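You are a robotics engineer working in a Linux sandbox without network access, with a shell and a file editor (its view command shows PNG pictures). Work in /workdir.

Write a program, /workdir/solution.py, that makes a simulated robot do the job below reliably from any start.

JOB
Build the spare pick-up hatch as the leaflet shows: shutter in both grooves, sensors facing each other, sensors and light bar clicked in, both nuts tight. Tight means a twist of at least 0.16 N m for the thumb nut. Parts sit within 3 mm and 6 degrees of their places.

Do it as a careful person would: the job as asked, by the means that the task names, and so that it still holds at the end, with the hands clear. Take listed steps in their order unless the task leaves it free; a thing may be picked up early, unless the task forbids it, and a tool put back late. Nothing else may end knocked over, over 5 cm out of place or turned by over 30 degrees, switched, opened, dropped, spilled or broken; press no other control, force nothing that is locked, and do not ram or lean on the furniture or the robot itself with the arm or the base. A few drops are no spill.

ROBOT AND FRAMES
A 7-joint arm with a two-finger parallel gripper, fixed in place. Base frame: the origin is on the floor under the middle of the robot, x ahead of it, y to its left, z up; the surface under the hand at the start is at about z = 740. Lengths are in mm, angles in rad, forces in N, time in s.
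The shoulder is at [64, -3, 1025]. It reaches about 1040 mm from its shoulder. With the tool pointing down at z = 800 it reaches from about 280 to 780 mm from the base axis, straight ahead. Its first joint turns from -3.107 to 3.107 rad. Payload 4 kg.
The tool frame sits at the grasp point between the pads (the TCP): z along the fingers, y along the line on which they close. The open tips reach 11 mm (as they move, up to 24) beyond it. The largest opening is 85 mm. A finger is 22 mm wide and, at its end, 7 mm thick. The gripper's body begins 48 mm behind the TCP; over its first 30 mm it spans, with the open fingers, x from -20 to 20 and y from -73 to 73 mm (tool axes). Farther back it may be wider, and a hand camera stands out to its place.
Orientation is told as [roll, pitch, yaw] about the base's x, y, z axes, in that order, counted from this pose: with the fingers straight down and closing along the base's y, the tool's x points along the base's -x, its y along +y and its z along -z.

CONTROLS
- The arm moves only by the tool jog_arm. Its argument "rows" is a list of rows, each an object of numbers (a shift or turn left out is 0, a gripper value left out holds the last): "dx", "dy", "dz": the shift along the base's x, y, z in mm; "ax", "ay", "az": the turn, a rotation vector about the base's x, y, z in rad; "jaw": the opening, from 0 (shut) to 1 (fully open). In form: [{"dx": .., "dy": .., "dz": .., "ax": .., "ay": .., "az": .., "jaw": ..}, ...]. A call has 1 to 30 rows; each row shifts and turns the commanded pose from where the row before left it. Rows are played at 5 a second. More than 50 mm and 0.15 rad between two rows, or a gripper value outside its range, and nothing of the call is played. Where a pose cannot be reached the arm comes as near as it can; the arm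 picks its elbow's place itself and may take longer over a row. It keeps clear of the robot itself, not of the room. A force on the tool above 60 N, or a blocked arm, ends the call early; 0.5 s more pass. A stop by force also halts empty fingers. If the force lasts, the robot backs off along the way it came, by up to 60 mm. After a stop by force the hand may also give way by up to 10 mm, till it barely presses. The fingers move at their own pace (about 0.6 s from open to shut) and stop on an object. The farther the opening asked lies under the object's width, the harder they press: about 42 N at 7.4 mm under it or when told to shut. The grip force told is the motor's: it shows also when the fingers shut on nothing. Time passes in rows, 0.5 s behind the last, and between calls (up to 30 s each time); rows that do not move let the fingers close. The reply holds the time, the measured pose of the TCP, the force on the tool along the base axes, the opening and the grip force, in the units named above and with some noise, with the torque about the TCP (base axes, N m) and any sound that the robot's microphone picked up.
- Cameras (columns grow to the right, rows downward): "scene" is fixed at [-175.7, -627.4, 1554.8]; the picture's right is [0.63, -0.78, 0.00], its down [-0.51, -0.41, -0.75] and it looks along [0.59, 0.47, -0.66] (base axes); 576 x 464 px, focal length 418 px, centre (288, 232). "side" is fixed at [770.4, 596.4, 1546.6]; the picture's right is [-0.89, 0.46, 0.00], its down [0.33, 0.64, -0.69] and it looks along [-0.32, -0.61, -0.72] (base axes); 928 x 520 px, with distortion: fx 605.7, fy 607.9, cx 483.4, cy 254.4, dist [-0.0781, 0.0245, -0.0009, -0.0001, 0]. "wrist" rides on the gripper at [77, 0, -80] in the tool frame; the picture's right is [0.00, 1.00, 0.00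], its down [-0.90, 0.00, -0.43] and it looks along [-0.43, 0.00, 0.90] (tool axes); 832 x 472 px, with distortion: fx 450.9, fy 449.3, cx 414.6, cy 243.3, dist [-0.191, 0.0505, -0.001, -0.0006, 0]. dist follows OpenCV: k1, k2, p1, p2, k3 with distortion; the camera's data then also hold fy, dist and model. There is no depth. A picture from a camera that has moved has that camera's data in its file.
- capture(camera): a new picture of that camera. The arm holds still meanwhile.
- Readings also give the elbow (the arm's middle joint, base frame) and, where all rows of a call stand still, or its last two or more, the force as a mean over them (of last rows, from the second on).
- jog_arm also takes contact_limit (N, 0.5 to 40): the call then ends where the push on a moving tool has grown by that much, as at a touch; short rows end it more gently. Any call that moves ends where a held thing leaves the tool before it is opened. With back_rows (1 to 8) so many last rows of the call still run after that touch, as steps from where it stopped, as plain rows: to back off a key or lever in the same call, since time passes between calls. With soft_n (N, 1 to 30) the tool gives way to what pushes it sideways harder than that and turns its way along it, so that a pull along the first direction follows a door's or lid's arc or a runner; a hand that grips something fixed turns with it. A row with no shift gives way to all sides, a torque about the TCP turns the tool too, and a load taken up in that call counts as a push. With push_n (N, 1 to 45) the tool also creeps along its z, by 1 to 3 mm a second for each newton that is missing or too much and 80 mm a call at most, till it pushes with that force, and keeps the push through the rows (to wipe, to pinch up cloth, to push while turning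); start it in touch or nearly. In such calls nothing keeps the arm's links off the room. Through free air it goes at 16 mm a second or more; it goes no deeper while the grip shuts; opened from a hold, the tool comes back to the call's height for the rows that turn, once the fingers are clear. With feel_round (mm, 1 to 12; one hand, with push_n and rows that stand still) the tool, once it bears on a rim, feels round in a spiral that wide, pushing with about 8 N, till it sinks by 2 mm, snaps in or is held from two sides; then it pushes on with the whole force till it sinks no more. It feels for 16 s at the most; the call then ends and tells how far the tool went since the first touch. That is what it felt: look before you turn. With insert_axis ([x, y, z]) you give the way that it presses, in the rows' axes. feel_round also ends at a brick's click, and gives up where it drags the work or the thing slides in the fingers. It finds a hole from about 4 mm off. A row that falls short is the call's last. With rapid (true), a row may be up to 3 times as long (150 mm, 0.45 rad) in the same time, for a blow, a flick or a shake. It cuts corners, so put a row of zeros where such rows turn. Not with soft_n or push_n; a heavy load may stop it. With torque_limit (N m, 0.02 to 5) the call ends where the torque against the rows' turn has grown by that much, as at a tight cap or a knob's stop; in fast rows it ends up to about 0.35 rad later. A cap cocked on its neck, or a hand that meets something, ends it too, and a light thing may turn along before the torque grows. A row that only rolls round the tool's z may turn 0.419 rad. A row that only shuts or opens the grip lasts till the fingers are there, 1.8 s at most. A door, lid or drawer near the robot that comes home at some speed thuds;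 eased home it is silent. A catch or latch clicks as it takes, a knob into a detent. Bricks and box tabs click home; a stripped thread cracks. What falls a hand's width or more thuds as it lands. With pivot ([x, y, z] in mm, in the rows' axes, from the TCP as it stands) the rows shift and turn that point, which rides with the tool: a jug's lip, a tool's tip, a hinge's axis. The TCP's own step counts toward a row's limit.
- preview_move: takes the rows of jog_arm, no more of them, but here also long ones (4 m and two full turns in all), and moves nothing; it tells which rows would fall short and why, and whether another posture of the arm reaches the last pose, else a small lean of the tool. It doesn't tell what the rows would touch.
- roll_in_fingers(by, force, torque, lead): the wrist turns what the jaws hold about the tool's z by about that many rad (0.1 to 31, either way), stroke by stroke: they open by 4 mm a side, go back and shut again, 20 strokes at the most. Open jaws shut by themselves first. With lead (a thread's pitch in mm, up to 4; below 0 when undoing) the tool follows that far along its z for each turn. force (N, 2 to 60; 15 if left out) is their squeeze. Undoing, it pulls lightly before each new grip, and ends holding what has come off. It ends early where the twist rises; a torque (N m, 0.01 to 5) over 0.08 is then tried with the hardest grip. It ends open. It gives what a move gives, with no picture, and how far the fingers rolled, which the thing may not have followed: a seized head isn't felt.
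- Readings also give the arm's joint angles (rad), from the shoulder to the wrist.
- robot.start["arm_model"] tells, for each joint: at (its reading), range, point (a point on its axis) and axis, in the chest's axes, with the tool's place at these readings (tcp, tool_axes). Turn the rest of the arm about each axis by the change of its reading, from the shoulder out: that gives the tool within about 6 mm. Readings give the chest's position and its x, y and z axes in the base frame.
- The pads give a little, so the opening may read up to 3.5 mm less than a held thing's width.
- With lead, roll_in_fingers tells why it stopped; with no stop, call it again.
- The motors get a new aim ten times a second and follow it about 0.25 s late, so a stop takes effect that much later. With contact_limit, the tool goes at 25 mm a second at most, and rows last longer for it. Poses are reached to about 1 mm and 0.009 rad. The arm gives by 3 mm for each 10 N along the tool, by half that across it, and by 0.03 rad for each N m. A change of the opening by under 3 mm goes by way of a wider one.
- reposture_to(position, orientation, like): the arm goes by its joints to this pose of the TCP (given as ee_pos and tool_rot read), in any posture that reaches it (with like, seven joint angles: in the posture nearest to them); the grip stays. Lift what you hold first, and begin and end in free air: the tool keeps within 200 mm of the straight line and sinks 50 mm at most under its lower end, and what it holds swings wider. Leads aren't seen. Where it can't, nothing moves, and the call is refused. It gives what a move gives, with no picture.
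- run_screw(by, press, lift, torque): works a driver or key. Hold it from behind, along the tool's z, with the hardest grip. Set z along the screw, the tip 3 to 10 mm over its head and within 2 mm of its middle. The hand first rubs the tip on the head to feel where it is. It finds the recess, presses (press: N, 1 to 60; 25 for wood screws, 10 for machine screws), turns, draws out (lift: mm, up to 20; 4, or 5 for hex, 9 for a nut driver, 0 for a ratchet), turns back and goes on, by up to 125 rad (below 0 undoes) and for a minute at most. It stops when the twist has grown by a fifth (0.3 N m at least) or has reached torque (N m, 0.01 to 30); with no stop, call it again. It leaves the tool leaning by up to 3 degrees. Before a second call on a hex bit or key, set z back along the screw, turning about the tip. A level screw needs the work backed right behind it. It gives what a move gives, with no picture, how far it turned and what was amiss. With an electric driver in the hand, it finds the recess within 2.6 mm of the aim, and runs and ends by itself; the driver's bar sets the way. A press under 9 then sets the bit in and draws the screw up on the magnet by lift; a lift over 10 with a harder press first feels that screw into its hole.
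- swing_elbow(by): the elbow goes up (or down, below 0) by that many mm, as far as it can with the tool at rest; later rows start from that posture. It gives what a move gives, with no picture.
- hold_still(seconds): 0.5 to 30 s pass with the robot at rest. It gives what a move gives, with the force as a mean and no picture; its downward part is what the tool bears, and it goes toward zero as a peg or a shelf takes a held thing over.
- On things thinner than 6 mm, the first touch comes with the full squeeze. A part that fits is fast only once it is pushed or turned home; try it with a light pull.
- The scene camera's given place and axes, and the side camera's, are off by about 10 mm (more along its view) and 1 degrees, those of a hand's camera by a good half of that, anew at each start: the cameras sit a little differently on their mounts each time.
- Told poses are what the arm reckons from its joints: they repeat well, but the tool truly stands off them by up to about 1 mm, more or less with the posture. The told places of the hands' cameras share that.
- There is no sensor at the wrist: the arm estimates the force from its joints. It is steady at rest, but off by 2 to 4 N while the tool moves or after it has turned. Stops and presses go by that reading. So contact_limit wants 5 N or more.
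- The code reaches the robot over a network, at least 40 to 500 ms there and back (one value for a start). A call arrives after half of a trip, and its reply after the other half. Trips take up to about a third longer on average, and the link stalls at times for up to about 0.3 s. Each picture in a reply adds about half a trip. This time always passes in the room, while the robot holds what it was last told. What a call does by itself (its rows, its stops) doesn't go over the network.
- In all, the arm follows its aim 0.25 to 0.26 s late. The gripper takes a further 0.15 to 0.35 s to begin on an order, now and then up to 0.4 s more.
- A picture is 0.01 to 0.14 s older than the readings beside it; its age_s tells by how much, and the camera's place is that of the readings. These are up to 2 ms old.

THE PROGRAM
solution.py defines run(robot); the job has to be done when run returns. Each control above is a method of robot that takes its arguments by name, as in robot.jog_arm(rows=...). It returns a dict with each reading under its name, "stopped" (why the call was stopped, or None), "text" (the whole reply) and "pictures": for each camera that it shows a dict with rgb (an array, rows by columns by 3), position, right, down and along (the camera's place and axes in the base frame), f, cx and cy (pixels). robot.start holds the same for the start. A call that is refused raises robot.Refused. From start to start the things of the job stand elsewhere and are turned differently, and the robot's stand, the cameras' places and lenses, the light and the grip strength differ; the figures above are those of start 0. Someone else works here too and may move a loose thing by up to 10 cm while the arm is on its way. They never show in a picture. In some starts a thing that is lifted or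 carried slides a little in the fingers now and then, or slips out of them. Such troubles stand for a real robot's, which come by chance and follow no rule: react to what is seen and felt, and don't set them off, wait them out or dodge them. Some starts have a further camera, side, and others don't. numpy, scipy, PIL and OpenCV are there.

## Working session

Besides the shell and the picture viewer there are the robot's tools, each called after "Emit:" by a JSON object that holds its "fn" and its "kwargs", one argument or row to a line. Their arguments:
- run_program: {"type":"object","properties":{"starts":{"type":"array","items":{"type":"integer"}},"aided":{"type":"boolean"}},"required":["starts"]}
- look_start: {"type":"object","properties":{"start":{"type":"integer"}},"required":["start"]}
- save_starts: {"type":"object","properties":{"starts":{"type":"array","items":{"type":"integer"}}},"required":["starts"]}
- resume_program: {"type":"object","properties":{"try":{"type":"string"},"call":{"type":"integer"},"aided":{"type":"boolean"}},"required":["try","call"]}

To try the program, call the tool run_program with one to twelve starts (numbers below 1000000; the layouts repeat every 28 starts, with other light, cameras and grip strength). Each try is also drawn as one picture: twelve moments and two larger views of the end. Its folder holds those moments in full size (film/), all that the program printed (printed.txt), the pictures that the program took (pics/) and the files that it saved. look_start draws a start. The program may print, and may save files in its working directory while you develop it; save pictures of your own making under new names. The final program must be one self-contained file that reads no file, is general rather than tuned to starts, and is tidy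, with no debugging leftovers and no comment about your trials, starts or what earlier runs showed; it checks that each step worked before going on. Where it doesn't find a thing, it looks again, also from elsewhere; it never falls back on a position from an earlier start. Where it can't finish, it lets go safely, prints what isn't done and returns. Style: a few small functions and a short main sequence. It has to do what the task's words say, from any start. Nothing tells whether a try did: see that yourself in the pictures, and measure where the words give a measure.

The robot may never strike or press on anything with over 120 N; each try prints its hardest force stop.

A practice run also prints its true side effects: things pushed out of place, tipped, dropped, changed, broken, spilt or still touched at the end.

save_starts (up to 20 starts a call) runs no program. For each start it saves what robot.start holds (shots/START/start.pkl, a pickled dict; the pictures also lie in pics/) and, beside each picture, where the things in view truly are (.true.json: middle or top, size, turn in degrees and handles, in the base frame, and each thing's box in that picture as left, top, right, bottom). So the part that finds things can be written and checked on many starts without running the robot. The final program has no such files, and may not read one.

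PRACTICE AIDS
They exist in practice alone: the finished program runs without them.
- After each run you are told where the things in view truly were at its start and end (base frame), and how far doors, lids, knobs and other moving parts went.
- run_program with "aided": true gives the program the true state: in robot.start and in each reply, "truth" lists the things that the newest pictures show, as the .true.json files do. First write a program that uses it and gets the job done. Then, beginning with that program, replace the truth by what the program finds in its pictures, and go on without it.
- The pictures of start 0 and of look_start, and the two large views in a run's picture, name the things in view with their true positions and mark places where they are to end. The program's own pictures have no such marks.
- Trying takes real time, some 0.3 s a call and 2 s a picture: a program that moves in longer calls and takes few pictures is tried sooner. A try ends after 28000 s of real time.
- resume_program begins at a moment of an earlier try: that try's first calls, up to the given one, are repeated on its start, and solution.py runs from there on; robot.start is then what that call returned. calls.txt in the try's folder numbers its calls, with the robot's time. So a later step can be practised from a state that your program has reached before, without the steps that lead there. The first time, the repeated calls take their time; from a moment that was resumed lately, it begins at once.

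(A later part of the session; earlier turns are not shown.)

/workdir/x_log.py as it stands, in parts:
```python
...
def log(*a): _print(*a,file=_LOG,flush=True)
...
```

```bash
cd /workdir; cat > lg.sh <<'E'
# lg.sh run from-pattern [n] [width]
grep -v '^  File\|^    [a-z~^]\|^      *[~^a-z]' runs/$1/log.txt | sed -n "/$2/,\$p" | sed -e "s/{'contact_limit': \([0-9]*\)}/c\1/" -e "s/{'push_n.*}/FEEL/" -e "s/{'by.*}//" -e 's/ T \[[^]]*\]//' -e 's/  */ /g' | cut -c1-${4:-190} | head -${3:-80}
E
sh lg.sh 015_start13 '== bay' 20 260; echo; sh lg.sh 015_start5 '== bay' 400 260| grep -v 'take w\|fit sill 0.[89]\|seated'
```

```text
== bay grid [ 355.7 -431.1 740.7 0. 0. 2169.9] call 21 t 38.5
 take w 56.0 80.0 tool [ 0. 0. 25.5] axis [ 0. 0. -1.] wrist [525.21 0.74 -0. ]
 #25 fit bay grid 0.94 [-0.7 0. 0. -0. -0.2 1.7] true-est [-0.6 -0.3 0.7] tilt 0
 #29 memo 0.77 760 [ 0.3 -0.2 0.1] true-est [-0.9 -0.5 0.8] tilt 0
 #31 jog_ 29 95.8 [438.2, -97.4, 961.2] F [0.8, 0.1, -1.0] gap 16.0 3.2 heard: thud stopped in row 21: the held thing left the tool
!! bay grid: the arm did not get where it was sent
Traceback (most recent call last):
<run_path>.Failed: the arm did not get where it was sent

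During handling of the above exception, another exception occurred:

Traceback (most recent call last):
<run_path>.Failed: no bay grid is to be seen

wall 422 sim 174.5 cpu 81 calls 77 pics 32

== bay grid [865.6 190.3 740.3 0.1 -0.1 890.2] call 21 t 28.1
 #25 fit bay grid 0.96 [ 2.7 -0.1 0. 0. 0. -1.8] true-est [ 0.1 -0.8 0.4] tilt 0
 #29 memo 0.83 530 [ 0. 0. -0.1] true-est [ 0.3 -0.1 0.4] tilt 0
 offset [ 1.3 -1.9]
 #33 hold 0.87 [ 0. 0.1 -1.1] true-est [ 0.2 -0.7 0.8] tilt 0
 #36 hold 0.88 [ 0.1 0.2 -9.5] true-est [-0.5 -1. 0.6] tilt 1
 lower to -3: 2.1 [ 0.7 -0.6 1.7 2.3 -6.3 -0.1] F [-1.4, 0.4, -1.7]
 #39 fit sill 0.64 [ 0.4 -0.3 0.1 0.1 0. 4. ] true-est [ 0.2 -1.5 0.1] tilt 0
 #39 fit bay grid 0.99 [ 0.6 -0.4 0.4 0. -0.9 -3.2] true-est [ 0.1 -0.7 0.6] tilt 0
== cup rail [ 542.7 87.2 740.2 -0. 0. 2573.5] call 39 t 95.5
 #42 fit cup rail 0.99 [ 0. 0.1 0.1 -0. 0. 1.2] true-est [-1. -0.4 0.8] tilt 0
 #46 memo 0.86 179 [ 0.1 0.1 -0.3] true-est [-1.1 0.3 -0.3] tilt 0
 offset [-2.2 0.8]
 #49 hold 0.94 [-0.1 -0.2 0.7] true-est [-0.7 0.4 0.4] tilt 0
 #49 fit sill 0.74 [-0.5 -0.1 0.2 0.2 -0.1 -1.9] true-est [-1.6 -0.7 0.2] tilt 0
 #52 hold 0.95 [-0.1 -0.2 -0.3] true-est [-0.9 0.1 0.5] tilt 0
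 lower to -3: 10.0 [ 1.2 2.2 9.8 -0.7 3.7 1.9] F [-1.0, -0.5, 0.8]
 #53 jog_ 3 FEEL 122.2 [319.5, 326.6, 781.2] F [-0.7, 0.0, 1.3] gap 16.1 40.4 the tool went since the first touch: [1.9, 0.7, -9.9] stopped in row 3: it sank and bears again, or is held from two sides
 #55 hold 0.93 [ 0. -0.1 0.7] true-est [-1.2 0.1 -0.3] tilt 0
 lower to -3: -0.0 [ 1. -0. -0.1 -0.9 1.6 -4.2] F [-0.8, -1.3, 7.4]
 #58 fit sill 0.76 [ 0.2 0.3 -0.3 0.4 0.3 1. ] true-est [-1.3 -0.5 -0.1] tilt 0
 #58 fit cup rail 0.98 [ 1. 0.3 0.1 -0.1 0.1 -1.7] true-est [-1. -0.1 0.6] tilt 0
== cup rail [729.1 190.9 740.4 0. 0. 717.1] call 58 t 127.3
 #61 fit cup rail 0.83 [-0.3 0.1 -0.1 0. -0.1 1.7] true-est [-0.5 -0.7 0.8] tilt 0
 #65 memo 0.77 177 [ 0.4 -0. -0.4] true-est [ 0.1 -0.9 0.2] tilt 0
 offset [2.2 0.7]
 #68 hold 0.81 [ 0. -0. -1.6] true-est [-0.6 0.6 0.5] tilt 0
 #71 hold 0.84 [ 0. -0.1 -1. ] true-est [-0.8 0.6 0. ] tilt 1
 lower to -3: 10.8 [-1. 2.2 10.7 3.9 -2.4 2.4] F [0.0, -1.1, 1.7]
 #72 jog_ 3 FEEL 157.9 [485.4, 406.1, 781.6] F [0.0, -0.3, 2.0] gap 16.1 40.9 the tool went since the first touch: [-2.7, -2.1, -9.9] stopped in row 3: it sank and bears again, or is held from two sides
 #74 hold 0.88 [ 0. -0.1 0.7] true-est [-0.5 0.3 -0. ] tilt 1
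 lower to -3: 0.7 [-0.3 -0.7 0.6 6.8 -1. -0.7] F [-1.0, -2.2, 6.1]
 #77 fit cup rail 0.96 [-0.4 -0.9 0.1 0.2 0.2 0.3] true-est [-0.3 -0.1 0.5] tilt 0
== sender [ 300.6 558.1 740.3 0. -0. 1241. ] call 77 t 163.5
 #81 fit sender 0.89 [-0.2 -0.3 -0. -0. 0. 8.3] true-est [ 0.5 -0.5 0.4] tilt 0
 #85 memo 0.93 110 [ 0. -0. -0.1] true-est [ 0.3 -0.6 0.4] tilt 0
 offset [-2.2 0.8]
 #88 hold 0.89 [ 0.1 0. -2.3] true-est [ 0.1 -1.1 0.4] tilt 0
 #88 fit sill 0.78 [-0.2 -0.1 -0.1 -0.1 -0.3 -5.7] true-est [ 0.1 -1.4 0.1] tilt 0
 #91 hold 0.89 [ 0.1 -0. -1.6] true-est [ 0.3 -1. 0.3] tilt 0
 lower to -3: 6.6 [-3.2 0.3 6.6 -4.2 -0.3 2.7] F [-1.1, 1.1, 2.0]
 #92 jog_ 3 FEEL 196.4 [281.5, 308.2, 792.2] F [-1.9, 1.1, 1.4] gap 17.9 40.9 the tool went since the first touch: [2.7, 0.6, -6.7] heard: snap stopped in row 3: it sank and bears again, or is held from two sides
 #94 hold 0.95 [ 0. -0. -0.] true-est [ 0.1 -0.8 0.5] tilt 0
 lower to -3: -0.1 [ 0.2 0. -0.1 -2.7 -6.7 2.8] F [0.9, 0.1, -0.8]
 #102 fit sender 0.94 [ 0.1 0.2 0. -0.2 -0.2 -0.9] true-est [-0. -0.8 0.7] tilt 0
== receiver [ 136.7 407.8 740.4 0. -0. -649.7] call 102 t 209.2
 #106 fit receiver 0.99 [-0.1 -0. -0. 0. 0. 9.7] true-est [1.2 0.4 0.4] tilt 0
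 #110 memo 1.00 106 [ 0.2 -0.1 0.3] true-est [ 1.3 -0.1 0.6] tilt 0
 offset [-2.2 0.6]
 #114 hold 0.90 [-0.1 -0.1 0.1] true-est [-0.5 -1. 0.3] tilt 0
 #114 fit sill 0.70 [-0. 0.1 -0. 0.2 -0.3 2.2] true-est [ 0.1 -1.5 0.1] tilt 0
 #116 jog_ 11 c8 241.8 [520.5, 422.6, 789.6] F [1.1, 1.5, 1.0] gap 17.9 40.9 heard: snap stopped in row 11: touch
 #117 hold 0.74 [ -0.5 -0.5 -26.2] true-est [-0.2 -0.9 -0. ] tilt 0
 lower to -3: 0.5 [-0.2 -0.4 0.2 1.2 26. -1.5] F [1.1, 1.5, 1.0]
 #125 fit receiver 0.86 [ 0.6 0. 0. 0.1 0.1 -1.9] true-est [ 0.2 -1.1 -0.2] tilt 0
== door guide [ 146.7 697.3 752.3 -0.3 0.2 -2159.4] call 125 t 254.9
 #128 fit door guide 0.99 [-0.3 0.1 0.1 0.1 -0.3 4.1] true-est [-1.1 0.2 0.5] tilt 0
 #132 memo 0.84 267 [ 0.4 0.1 -1.3] true-est [-1. 0.1 0.5] tilt 0
 offset [ 2.1 -0.9]
 #136 hold 0.87 [-0. 0. 0.] true-est [ 1.4 -0.3 0.6] tilt 0
 #139 hold 0.88 [-0. 0. -0.9] true-est [ 0.6 -0.5 -0.1] tilt 1
 lower to 172: 171.3 [ 0.8 -0.4 171.2 2.3 4.9 -1.7] F [-1.0, 0.2, -1.9]
 #142 hold 0.98 [ 0. 0. -2.6] true-est [ 1. -0.4 0.4] tilt 0
 lower to -3: -0.2 [ 1.1 0.4 -0.2 2.1 -0.9 -0.5] F [-4.0, -1.5, 1.0]
 #145 fit door guide 0.92 [ 1.1 1.3 0.1 -0.2 -1.4 1.8] true-est [0.9 0. 0.6] tilt 0
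== door guide [ 211.4 636.2 752.4 -0.1 0. -2495.2] call 145 t 299.0
 #148 fit door guide 0.91 [ -0. 0. 0. 0.5 -0.1 -23.4] true-est [ 0. -0.9 0.4] tilt 0
 #152 memo 0.78 259 [ 0.6 0.1 -1.6] true-est [-0.2 -1.1 0.5] tilt 0
 #153 jog_ 4 314.7 [209.6, 636.2, 942.7] F [-0.3, -0.4, -0.5] gap 0.0 33.1 stopped in row 4: the held thing left the tool
!! door guide: the arm did not get where it was sent
found again door guide [ 212.2 636. 752.2 -0.6 -0.4 -2526.2]
== door guide [ 212.2 636. 752.2 -0.6 -0.4 -2526.2] call 162 t 331.3
 #166 fit door guide 0.84 [ 0.3 0.1 0.1 0.4 0. -20.8] true-est [ 0.6 -1. 0.3] tilt 0
 #170 memo 0.81 253 [ 0.3 0. -0.2] true-est [ 0.3 -1.1 0.5] tilt 0
 offset [ 2.2 -0.7]
 #173 hold 0.99 [-0. -0. -0.3] true-est [-0.3 -0.8 0.6] tilt 0
 #176 hold 1.00 [-0. -0. 0.5] true-est [-0.1 -0.1 -0. ] tilt 1
 lower to 172: 171.8 [ -0.9 0.2 171.8 -1.2 -2.8 2.1] F [-1.2, 0.8, 1.8]
 #179 hold 0.90 [0. 0.1 1.5] true-est [-0.9 -0.9 0.2] tilt 0
 lower to -3: 0.1 [-0.1 0.5 0.1 1.2 -1.3 2.9] F [-3.3, -1.3, 0.6]
 #182 fit door guide 0.87 [ 0.7 0.1 0. 1.3 -0.9 0.7] true-est [-0.3 -0.2 0.3] tilt 0
== shutter [ 224.5 713.7 752.1 23.1 -8.8 -756.2] call 182 t 375.5
 #185 fit shutter 0.94 [-0.1 0.3 0.1 -0. -0.3 0.7] true-est [-1.1 -0.7 0.3] tilt 2
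 #189 memo 0.70 275 [-0. 0. -0.7] true-est [-1.3 -0.4 -0.2] tilt 1
 offset [-2.3 -0.1]
 #192 hold 0.61 [ 0. 0.2 -0.4] true-est [-1.2 -1.1 0.5] tilt 0
 #194 hold 0.55 [ 0. 0.2 -1.5] true-est [-0.7 -1.4 -0. ] tilt 0
 #197 hold 0.60 [-0. 0.1 2.8] true-est [-1.1 -1. 0.5] tilt 1
 lower to 147: 159.0 [ -3.8 -0.7 156.8 1.3 16.6 -1.9] F [-0.5, -0.6, -2.2]
 #198 jog_ 3 FEEL 408.6 [435.9, 470.7, 1036.7] F [1.0, 0.8, 0.2] gap 9.9 41.0 out of reach, approached as far as the arm can: row 3 (row 3: joint 6 at its end (1 is at the shoulder); short by 0.0 mm and 0.0 rad) the tool went since the first touch: [18.3, 6.8,
 #200 hold 0.75 [-0. -0.4 41.5] true-est [-0.3 -0.8 0.3] tilt 10
 lower to 147: 159.2 [ -6.7 -0.1 136.7 20.6 167.8 -9.2] F [3.3, 0.5, -1.1]
 #201 jog_ 1 411.2 [436.2, 470.4, 1036.6] F [1.8, 0.2, -2.5] gap 9.9 40.8 out of reach, approached as far as the arm can: row 1 (row 1: joint 6 at its end (1 is at the shoulder); short by 6.0 mm and 0.0 rad)
 offset [0 0]
 #202 hold 0.75 [ 0.1 -4. -37.9] true-est [-7.2 -0.7 -7.4] tilt 10
 #204 hold 0.57 [-0. -0.3 4.2] true-est [-1. -0.4 -0.1] tilt 2
 #206 hold 0.58 [ 0. -0.1 5. ] true-est [-1.5 -0.5 -0.3] tilt 1
 #209 hold 0.53 [-0.2 5.4 79. ] true-est [ 5. -1. 8.7] tilt 1
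 lower to 147: 175.4 [-11.3 0.1 164.6 -1.1 79.7 -1.3] F [-1.0, 1.2, -1.6]
 #212 hold 0.69 [-0.1 -0.2 4.8] true-est [-0.3 -0.7 -0.6] tilt 0
 lower to 147: 74.8 [-0.9 0.3 74.7 -1.1 0.7 -1.3] F [0.0, 0.1, -2.3]
 #214 hold 0.82 [-0.8 -0. -0.6] true-est [-0.5 -1.3 -0.3] tilt 0
 lower to -3: 0.3 [ 0.7 0.7 -1. -0.8 -9.7 -0.9] F [-0.2, -0.8, 1.8]
 #217 fit shutter 0.92 [-0.1 0.4 -0. -0.1 -0. -4.1] true-est [ 0.1 -0.4 0.9] tilt 0
== head bar [530.8 201.2 740.2 0.1 -0.2 745.3] call 217 t 443.9
 #220 fit head bar 0.85 [ 0.4 -0. 0. -0. -0. -1. ] true-est [-0.4 -1.2 0.8] tilt 0
 #224 memo 0.70 172 [ 0.2 0. -0.4] true-est [-0.6 -1. 1. ] tilt 0
 offset [0.2 2.3]
 #227 hold 0.86 [-0.9 -0.3 -0.6] true-est [ 0.3 -1. 0.4] tilt 0
 #230 hold 0.84 [-0.9 -0.3 -0.3] true-est [ 0.2 -1. -0.4] tilt 0
 lower to 12: 17.4 [ 0.4 1.3 17.2 -1.6 -1.6 0.8] F [-1.1, -0.4, -0.2]
 #231 jog_ 3 FEEL 472.6 [389.4, 452.9, 940.0] F [-0.8, 0.7, 0.4] gap 26.0 40.1 the tool went since the first touch: [-1.2, -0.8, -18.3] stopped in row 3: it sank and bears again, or is held from two sides
 #233 hold 0.86 [ -0.9 -0.3 -25.4] true-est [ 0.4 -0.8 -0.6] tilt 0
 lower to 12: -0.5 [-1.1 1. -1. -5.1 -3.6 1.5] F [-0.7, -1.0, -1.6]
 #235 hold 0.85 [ -0.9 -0. -15.5] true-est [ 0.3 -0.8 -0.4] tilt 0
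 lower to -3: -0.6 [-1.1 1. -0.8 -7.8 1.8 0.4] F [1.2, -0.6, 6.9]
 #238 fit head bar 0.85 [-1.2 1.3 0. -0.1 -0.2 -0.4] true-est [ 0.7 -0.7 1.5] tilt 0
== thumb nut [174.4 434.2 740.3 0. 0. 680.9] call 238 t 479.4
 #241 fit thumb nut 0.81 [-0.1 -0. 0. -0. 0. 0. ] true-est [ 0.8 -0.4 0.3] tilt 0
 #245 memo 0.99 82 [ 0.5 -0. 0. ] true-est [ 0.3 -1. 0.3] tilt 0
 offset [2.3 0.5]
 #248 hold 1.00 [0. 0. 1.] true-est [ 0.2 -0.8 0.5] tilt 0
 #251 hold 1.00 [-0.9 -0.5 3.8] true-est [ 1.2 -0.6 -0.6] tilt 0
 lower to -3: 4.5 [ 0.4 0.1 4.4 -2.3 6.6 1.5] F [-2.3, -1.0, 0.4]
 #252 roll 0 562.4 [238.4, 379.4, 961.2] F [0.1, 1.6, -1.2] gap 35.6 0.1 fingers rolled: 15.533 strokes: 6
 #253 roll 0 632.9 [238.7, 379.2, 960.0] F [-0.8, 1.5, -1.2] gap 35.6 0.0 fingers rolled: 15.708 strokes: 6
 #254 roll 0 669.2 [238.8, 379.7, 958.7] F [-1.1, 0.0, -1.0] gap 35.6 0.0 fingers rolled: 3.805 strokes: 4 stopped: the twist at the wrist rose to the torque asked for
 #256 fit thumb nut 0.79 [ 1. 0.7 0. -0.1 0. 0. ] true-est [ 0.7 -0.3 1.1] tilt 0
== thumb nut [ 210.1 503.4 740.3 0. 0. 1871.1] call 256 t 670.9
 #259 fit thumb nut 0.87 [-0.2 0. 0. 0. 0. 0. ] true-est [ 0.7 -0.4 0.3] tilt 0
 #263 memo 0.87 78 [ 0.5 -0. -0. ] true-est [ 0.2 -0.4 0.5] tilt 0
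 offset [ 1.5 -1.8]
 #266 hold 0.91 [0. 0. 1.7] true-est [ 0.3 -0.7 0.4] tilt 0
 #266 fit sill 0.72 [ 0.9 -0.7 -0. 0. 0. 2.6] true-est [ 0.8 -1.1 3.7] tilt 0
 #269 hold 0.90 [-0. 0.3 -0.2] true-est [ 0.2 -0.6 0. ] tilt 0
 lower to -3: 4.8 [-0.3 -0.5 4.8 2.2 1.8 5.3] F [-0.6, -1.2, 0.9]
 #270 roll 0 754.7 [496.7, 503.3, 961.4] F [1.2, -1.6, -1.2] gap 34.7 0.1 fingers rolled: 15.708 strokes: 6
 #271 roll 0 824.9 [496.9, 503.1, 959.0] F [0.6, 0.0, -0.4] gap 34.7 0.0 fingers rolled: 15.708 strokes: 6
 #272 roll 0 861.1 [496.8, 503.0, 958.4] F [1.8, -1.0, 0.3] gap 34.5 0.1 fingers rolled: 3.822 strokes: 4 stopped: the twist at the wrist rose to the torque asked for
 #274 fit sill 0.76 [ 0.4 -0.1 -0.2 -1. 0.2 -1.6] true-est [ 0.8 -1.3 3.6] tilt 0
 #274 fit thumb nut 0.79 [ 0.1 0.3 0. 0. 0.1 -0. ] true-est [ 0.2 -0.2 1. ] tilt 0
== light bar [620.8 208.1 740.2 0. -0. 631.7] call 274 t 862.8
 #277 fit light bar 0.79 [ 0.2 0.2 -0. 0. -0. 1.4] true-est [-0.3 -1. 0.6] tilt 0
 #281 memo 0.64 73 [ 0.1 0. -0.1] true-est [-0.3 -0.6 -0.2] tilt 0
 offset [ 2.1 -0.9]
 #284 hold 0.66 [ 1.5 9.8 80.3] true-est [-1.9 -0.5 11.7] tilt 0
 #286 hold 0.88 [ 0.3 4.2 58.7] true-est [ 0.4 -0.8 4.9] tilt 0
 #289 hold 0.90 [ 0.6 5.9 60.6] true-est [-0.4 -0.9 6.7] tilt 0
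 lower to -3: 10.5 [ 1.8 -1.2 10.1 -2.4 3.7 0.2] F [1.2, 0.3, -0.1]
 #290 jog_ 3 FEEL 892.5 [383.7, 449.9, 963.2] F [1.6, -0.6, 1.0] gap 12.9 40.8 the tool went since the first touch: [-2.7, 1.0, -4.8] heard: snap stopped in row 3: it sank and bears again, or is held from two sides
 #292 hold 0.63 [ 1.2 7.6 -38.2] true-est [-1.6 -0.8 5.7] tilt 0
 lower to -3: 13.7 [ 1.6 1.1 5.2 2. -94.3 -6.6] F [0.3, 1.4, 0.2]
 #300 fit light bar 0.78 [-0. 0.1 0. -0. -0. 0.8] true-est [-0.7 -1.8 0.6] tilt 0
wall 1855 sim 907.0 cpu 101 calls 300 pics 91
```

```bash
cd /workdir && cat mk.sh && wc -l src/*.py && cat src/a_geometry.py src/b_parts.py
```

```text
sh cat.sh; cat sol.py x_log.py > solution.py; python -c "import ast;ast.parse(open('solution.py').read())"; python -m pyflakes sol.py 2>/dev/null; rm -f log.txt
  181 src/a_geometry.py
   98 src/b_parts.py
  230 src/c_vision.py
  112 src/d_search.py
  146 src/e_arm.py
   82 src/f_plan.py
  129 src/g_bench.py
  103 src/h_find.py
  118 src/i_job.py
 1199 total
"""Builds the spare pick-up hatch in the leaflet's order.

Parts are found by matching edge models to pictures of the wrist camera, which is
first calibrated on the sill and the fingers. Lengths are in mm, angles in rad.
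A pose is a 4 x 4 matrix; a part's origin lies in the middle of its foot.
"""
import re
from copy import copy
from functools import lru_cache
from itertools import islice, product

import cv2
import numpy as np
from numpy.linalg import inv, norm
from scipy.spatial import Delaunay, cKDTree
from scipy.spatial.transform import Rotation

PI = np.pi


class Failed(Exception):
    """A step could not be done."""


class Lost(Failed):
    """A part is not where it was thought to be."""


# ---------------------------------------------------------------- geometry

def pose(shift=(0, 0, 0), turn=(0, 0, 0)):
    matrix = np.eye(4)
    matrix[:3, :3] = Rotation.from_rotvec(turn).as_matrix()
    matrix[:3, 3] = shift
    return matrix


def flat(x=0, y=0, z=0, yaw=0):
    return pose((x, y, z), (0, 0, yaw))


def raised(matrix, height):
    return flat(z=height) @ matrix


def turned(matrix, turn):
    """The pose turned about its own origin by a rotation vector in base axes."""
    result = pose(turn=turn) @ matrix
    result[:3, 3] = matrix[:3, 3]
    return result


def apply(matrix, points):
    return np.asarray(points, float) @ matrix[:3, :3].T + matrix[:3, 3]


def carried(matrix, edges):
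    """Edge samples (a point and its tangent in each row), moved by the pose."""
    return np.c_[apply(matrix, edges[:, :3]), edges[:, 3:] @ matrix[:3, :3].T]


def step_between(a, b):
    """Shift and rotation vector, in base axes, that lead from pose a to pose b."""
    return np.r_[b[:3, 3] - a[:3, 3], Rotation.from_matrix(b[:3, :3] @ a[:3, :3].T).as_rotvec()]


def wrap(angle):
    return (angle + PI) % (2 * PI) - PI


def box(x, y, z0, z1, at=(0, 0)):
    """Lowest and highest corner of a box with the half sizes x and y."""
    return [(at[0] - x, at[1] - y, z0), (at[0] + x, at[1] + y, z1)]


def walls(x, y, thick, z0, z1, at=(0, 0)):
    """Four boxes round an opening with the half sizes x and y."""
    half = thick / 2
    return [b for s in (-1, 1) for b in (
        box(x + thick, half, z0, z1, (at[0], at[1] + s * (y + half))),
        box(half, y, z0, z1, (at[0] + s * (x + half), at[1])))]


def line(a, b, step=1.5):
    a, b = np.array(a, float), np.array(b, float)
    count = max(1, round(norm(b - a) / step))
    share = (np.arange(count)[:, None] + 0.5) / count
    return np.c_[a + share * (b - a), np.tile((b - a) / norm(b - a), (count, 1))]


def ring(x, y, z, radius):
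    a = np.linspace(0, 2 * PI, int(12 + 4 * radius), endpoint=False)
    return np.c_[x + radius * np.cos(a), y + radius * np.sin(a), z + 0 * a, -np.sin(a), np.cos(a), 0 * a]


def box_edges(boxes, step):
    ends = list(product((0, 1), repeat=3))
    pairs = [(a, b) for a in ends for b in ends if a < b and np.abs(np.subtract(a, b)).sum() == 1]
    return np.vstack([line(c[a, (0, 1, 2)], c[b, (0, 1, 2)], step) for c in boxes for a, b in pairs])


def depth_outside(points, boxes):
    """Distance of each point from the nearest box, below zero inside of one."""
    gap = np.maximum(boxes[:, 0] - points[:, None], points[:, None] - boxes[:, 1])
    return (norm(np.maximum(gap, 0), axis=2) + np.minimum(gap.max(axis=2), 0)).min(axis=1)


def hidden(points, eye, boxes):
    """Which points lie behind one of the boxes, seen from the eye."""
    ray = (eye - points + 1e-9)[:, None]
    a, b = (boxes[:, 0] - points[:, None]) / ray, (boxes[:, 1] - points[:, None]) / ray
    enter, leave = np.minimum(a, b).max(axis=2), np.maximum(a, b).min(axis=2)
    return ((leave > enter) & (leave > 0) & (enter < 1)).any(axis=1)


class Shape:
    """A solid of boxes and upright posts (x, y, radius, z0, z1), with marks drawn on it.

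    Rough boxes only bound the thing: their edges are not looked for in pictures.
    """

    def __init__(self, boxes=(), posts=(), marks=(), rough=(), bevel=0.3, step=2.0):
        self.posts = posts
        plain = np.array(boxes, float).reshape(-1, 2, 3)
        self.boxes = np.array([*plain, *rough, *(box(r, r, z0, z1, (x, y)) for x, y, r, z0, z1 in posts)], float)
        cores = [box(0.7 * r, 0.7 * r, z0, z1 - 1, (x, y)) for x, y, r, z0, z1 in posts]
        self.cover = np.array([*(plain + np.array([[1], [-1]]) * (bevel + 0.1)), *cores], float).reshape(-1, 2, 3)
        self.skin = box_edges(self.boxes, 4.0)[:, :3]
        self.low, self.high = self.boxes[:, 0].min(axis=0), self.boxes[:, 1].max(axis=0)
        ridges, self.creases = self.corners(plain, bevel, step) if len(plain) else (np.zeros((0, 6)),) * 2
        self.edges = np.vstack([ridges, *marks])

    @staticmethod
    def corners(boxes, bevel, step):
        """The convex edges, drawn in by their bevel, and the concave ones."""
        edges = box_edges(boxes, step)
        u, v = np.roll(edges[:, 3:], 1, axis=1), np.roll(edges[:, 3:], 2, axis=1)
        sides = np.array([a * u + b * v for a, b in product((-1, 1), repeat=2)])
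        solid = np.array([depth_outside(edges[:, :3] + 0.02 * side, boxes) < 0 for side in sides])
        ridges = edges.copy()
        ridges[:, :3] += bevel * (sides * solid[..., None]).sum(axis=0)
        return ridges[solid.sum(axis=0) == 1], edges[solid.sum(axis=0) == 3]

    def joined(self, other, at):
        """This shape with another one built into it at a pose that is square to its axes."""
        both, square = copy(self), np.c_[np.round(at[:3, :3]), at[:3, 3]]
        for name in ('boxes', 'cover'):
            setattr(both, name, np.vstack([getattr(self, name), np.sort(apply(square, getattr(other, name)), axis=1)]))
        both.edges = np.vstack([self.edges, carried(at, other.edges)])
        both.creases = np.vstack([self.creases, carried(at, other.creases)])
        both.skin = np.vstack([self.skin, apply(at, other.skin)])
        both.low, both.high = both.skin.min(axis=0), both.skin.max(axis=0)
        return both

    def outline(self, eye):
        """The edges together with the posts' flanks as the eye sees them."""
        edges = [self.edges]
        for x, y, radius, z0, z1 in self.posts:
            aside = np.array([eye[1] - y, x - eye[0]])
            for dx, dy in np.outer((radius, -radius), aside / norm(aside)):
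                edges.append(line((x + dx, y + dy, z0 + 2), (x + dx, y + dy, z1 - 2), 2.0))
        return np.vstack(edges)


class Thing:
    """A shape at a pose."""

    def __init__(self, shape, at, kind=None):
        self.shape, self.pose, self.kind = shape, at, kind


def distance(a, b, enough=40.0):
    """Room between two things, up to `enough`; below zero where they overlap."""
    for one, other in ((a, b), (b, a)):
        points = apply(inv(other.pose) @ one.pose, one.shape.skin)
        points = points[((points > other.shape.low - enough) & (points < other.shape.high + enough)).all(axis=1)]
        if len(points):
            enough = min(enough, depth_outside(points, other.shape.boxes).min())
    return enough


# ---------------------------------------------------------------- parts and hand

def tip_reach(gap):
    """How far the fingertips reach beyond the TCP at this opening."""
    return np.sqrt(57.7 ** 2 - (gap / 2 - 5.1) ** 2) - 33.0


def finger_boxes(gap, margin=0.0):
    tip, half = tip_reach(gap), gap / 2
    boxes = [b for s in (-1, 1) for b in (
        box(11, 3.75, tip - 38, tip, (0, s * (half + 3.75))),
        box(8, 7.5, tip - 38, tip - 7, (0, s * (half + 7.5))),
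        box(15, 16, tip - 62, tip - 36, (0, s * (half + 16))))]
    return np.array(boxes) + np.array([[-margin], [margin]])


@lru_cache(maxsize=None)
def hand_shape(gap):
    """Fingers, their links, the gripper's body, the camera and the wrist, in the tool's frame."""
    links = [box(14, 14, -50, tip_reach(gap) - 52, (0, s * (gap / 4 + 33))) for s in (-1, 1)]
    body = [box(20, max(63, gap / 2 + 31), -95, -48), box(38, 42, -250, -95), box(50, 55, -360, -250),
            box(13, 16, -120, -84, (-42, 0)), box(19, 16, -118, -83, (79, 0)), box(13, 6, -128, -104, (49, 0)),
            box(25, 50, -168, -138, (55, 0))]
    return Shape(rough=[*finger_boxes(gap), *links, *body])


def pad_edges():
    """Edges of the fully open pads, in the tool's frame."""
    return np.vstack([line((x0, s * y0, z0), (x1, s * y1, z1)) for s in (-1, 1) for x0, y0, z0, x1, y1, z1 in (
        (-11.08, 42.6, -17, -11.08, 42.6, 4), (-5, 42.6, 11, 5, 42.6, 11), (10, 44, 8.87, 10, 48.5, 8.87),
        (11, 44.03, -24, 11, 44.03, 4), (11, 49.1, -24, 11, 49.1, 4), (11, 44.6, -26.6, 11, 48.6, -26.6))])


PLATE, BAY_Y, ROD_X, ROD_Y, ROD_TOP = 12.0, -18.0, 143.0, 65.0, 197.0
SIDES = (-1, 1)
PEGS = [(s * 92, BAY_Y + t * 35) for s in SIDES for t in SIDES]
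SILL = Shape(
    [box(158, 85, 0, PLATE), *walls(61.1, 29, 3.35, PLATE, 15.8, (0, BAY_Y)),
     *(b for s in SIDES for b in walls(11.2, 9.2, 4.1, PLATE, 18.9, (s * 130, BAY_Y))),
     *(box(11.2, 1.8, PLATE, 20, (s * 140.8, ROD_Y + t * 15.1)) for s in SIDES for t in SIDES)],
    posts=[(x, y, 2.9, PLATE, 23) for x, y in PEGS] + [(s * ROD_X, ROD_Y, 2.9, PLATE, ROD_TOP) for s in SIDES],
    marks=[ring(x, y, 23, 1.75) for x, y in PEGS] + [ring(s * ROD_X, ROD_Y, ROD_TOP, 1.9) for s in SIDES], step=2.5)
GRID = Shape([box(60, 3, 0, 12, (0, s * 25)) for s in SIDES] + [box(2.7, 22, 8, 12, (11.46 * i, 0)) for i in range(-5, 6)])
RAIL = Shape([box(50, 8, 0, 15)], marks=[ring(s * 35, 0, 15, 3.7) for s in SIDES], step=1.5)
ARROW = [(7.8, 0, 32), (-6.3, 5, 32), (-6.3, -5, 32)]
SENSOR = Shape([box(11, 9, 0, 32)], marks=[line(ARROW[i], ARROW[i - 1], 1.0)[1:-1] for i in range(3)], step=1.0)
GUIDE = Shape([box(8.5, 12, 0, 160, (-4.5, 0))] + [box(4.5, 4.5, 0, 160, (8.5, s * 7.5)) for s in SIDES],
              marks=[ring(-3, 0, 160, 3.7)], step=1.5)
PANE = Shape([box(135, 2, 0, 150), box(120, 5, 138, 152)])
HEAD = Shape([box(155, 13, 0, 18), *walls(91, 8, 3.5, 18, 23)], marks=[ring(s * ROD_X, 0, 18, 3.7) for s in SIDES])
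NUT = Shape(posts=[(0, 0, 11.9, 0, 12)], marks=[ring(0, 0, 12, 11.2), ring(0, 0, 12, 3.7)])
LIGHT = Shape([box(90, 7, 0, 9), box(86.5, 6, 9, 17)])
BOARD = Shape([box(125, 55, 0, 12)], step=3.0)
SHEET = pose((0, -96.5, 0), (1.1, 0, 0))
LEAFLET = Shape(rough=[box(210, 96.5 - 5.6 * i, 22.1 * i, 22.1 * (i + 1), (0, 5.6 * i)) for i in range(12)],
                marks=[line(*apply(SHEET, [(u0, w0, 0), (u1, w1, 0)]), 3.0) for u0, w0, u1, w1 in (
                    (-210, 2.5, 210, 2.5), (-200, 100, 200, 100), (62, 13, 190, 13), (62, 84, 190, 84),
                    (-210, 2.5, -210, 200), (210, 2.5, 210, 200), (62, 13, 62, 84), (190, 13, 190, 84))])


class Kind:
    """A kind of thing: how it is told apart, where it is gripped, where it belongs and how it goes in.

    red: whether its top is reddish.
    foot: height of what it stands on at first. tips: height of the fingertips over its foot.
    offset: how far off its middle it is held, so that the camera sees an end of it.
    entry: its height over the seat where it first meets its counterpart.
    seats: for each piece, the poses in the sill's frame that are equally right.
    """

    def __init__(self, name, shape, tips=0, entry=0, seats=(), **traits):
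        self.name, self.shape, self.tips, self.entry, self.seats = name, shape, tips, entry, seats
        self.red, self.foot, self.offset, self.turns, self.clicks = None, 0, 0, (0, PI), False
        vars(self).update(traits)


def either_way(x, y, z, yaw=0):
    return [flat(x, y, z, yaw), flat(x, y, z, yaw + PI)]


FLOOR, EIGHTHS = 12.6, np.arange(8) * PI / 4
BASE = Kind('sill', SILL)
PAPER = Kind('leaflet', LEAFLET)
GUIDES = Kind('door guide', GUIDE, 130, 185, [[flat(s * 140, ROD_Y, FLOOR, (s > 0) * PI)] for s in SIDES],
              foot=12, turns=EIGHTHS[::2])
SHUTTER = Kind('shutter', PANE, 132, 160, [either_way(0, ROD_Y, FLOOR)], foot=12, offset=55)
NUTS = Kind('thumb nut', NUT, 2.5, 7, [[flat(s * ROD_X, ROD_Y, FLOOR + 178, a) for a in EIGHTHS] for s in SIDES], turns=EIGHTHS)
PARTS = [
    Kind('bay grid', GRID, 5.5, 4, [either_way(0, BAY_Y, FLOOR)]),
    Kind('cup rail', RAIL, 4, 11, [either_way(s * 92, BAY_Y, FLOOR, PI / 2) for s in SIDES]),
    Kind('sender', SENSOR, 12, 7, [[flat(-130, BAY_Y, FLOOR)]], red=True, clicks=True),
    Kind('receiver', SENSOR, 12, 7, [[flat(130, BAY_Y, FLOOR, PI)]], red=False, clicks=True),
    GUIDES,
    SHUTTER,
    Kind('head bar', HEAD, 3, 25, [either_way(0, ROD_Y, FLOOR + 160)], offset=25),
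    NUTS,
    Kind('light bar', LIGHT, 7, 5, [either_way(0, ROD_Y, FLOOR + 178)], offset=20, clicks=True)]
```

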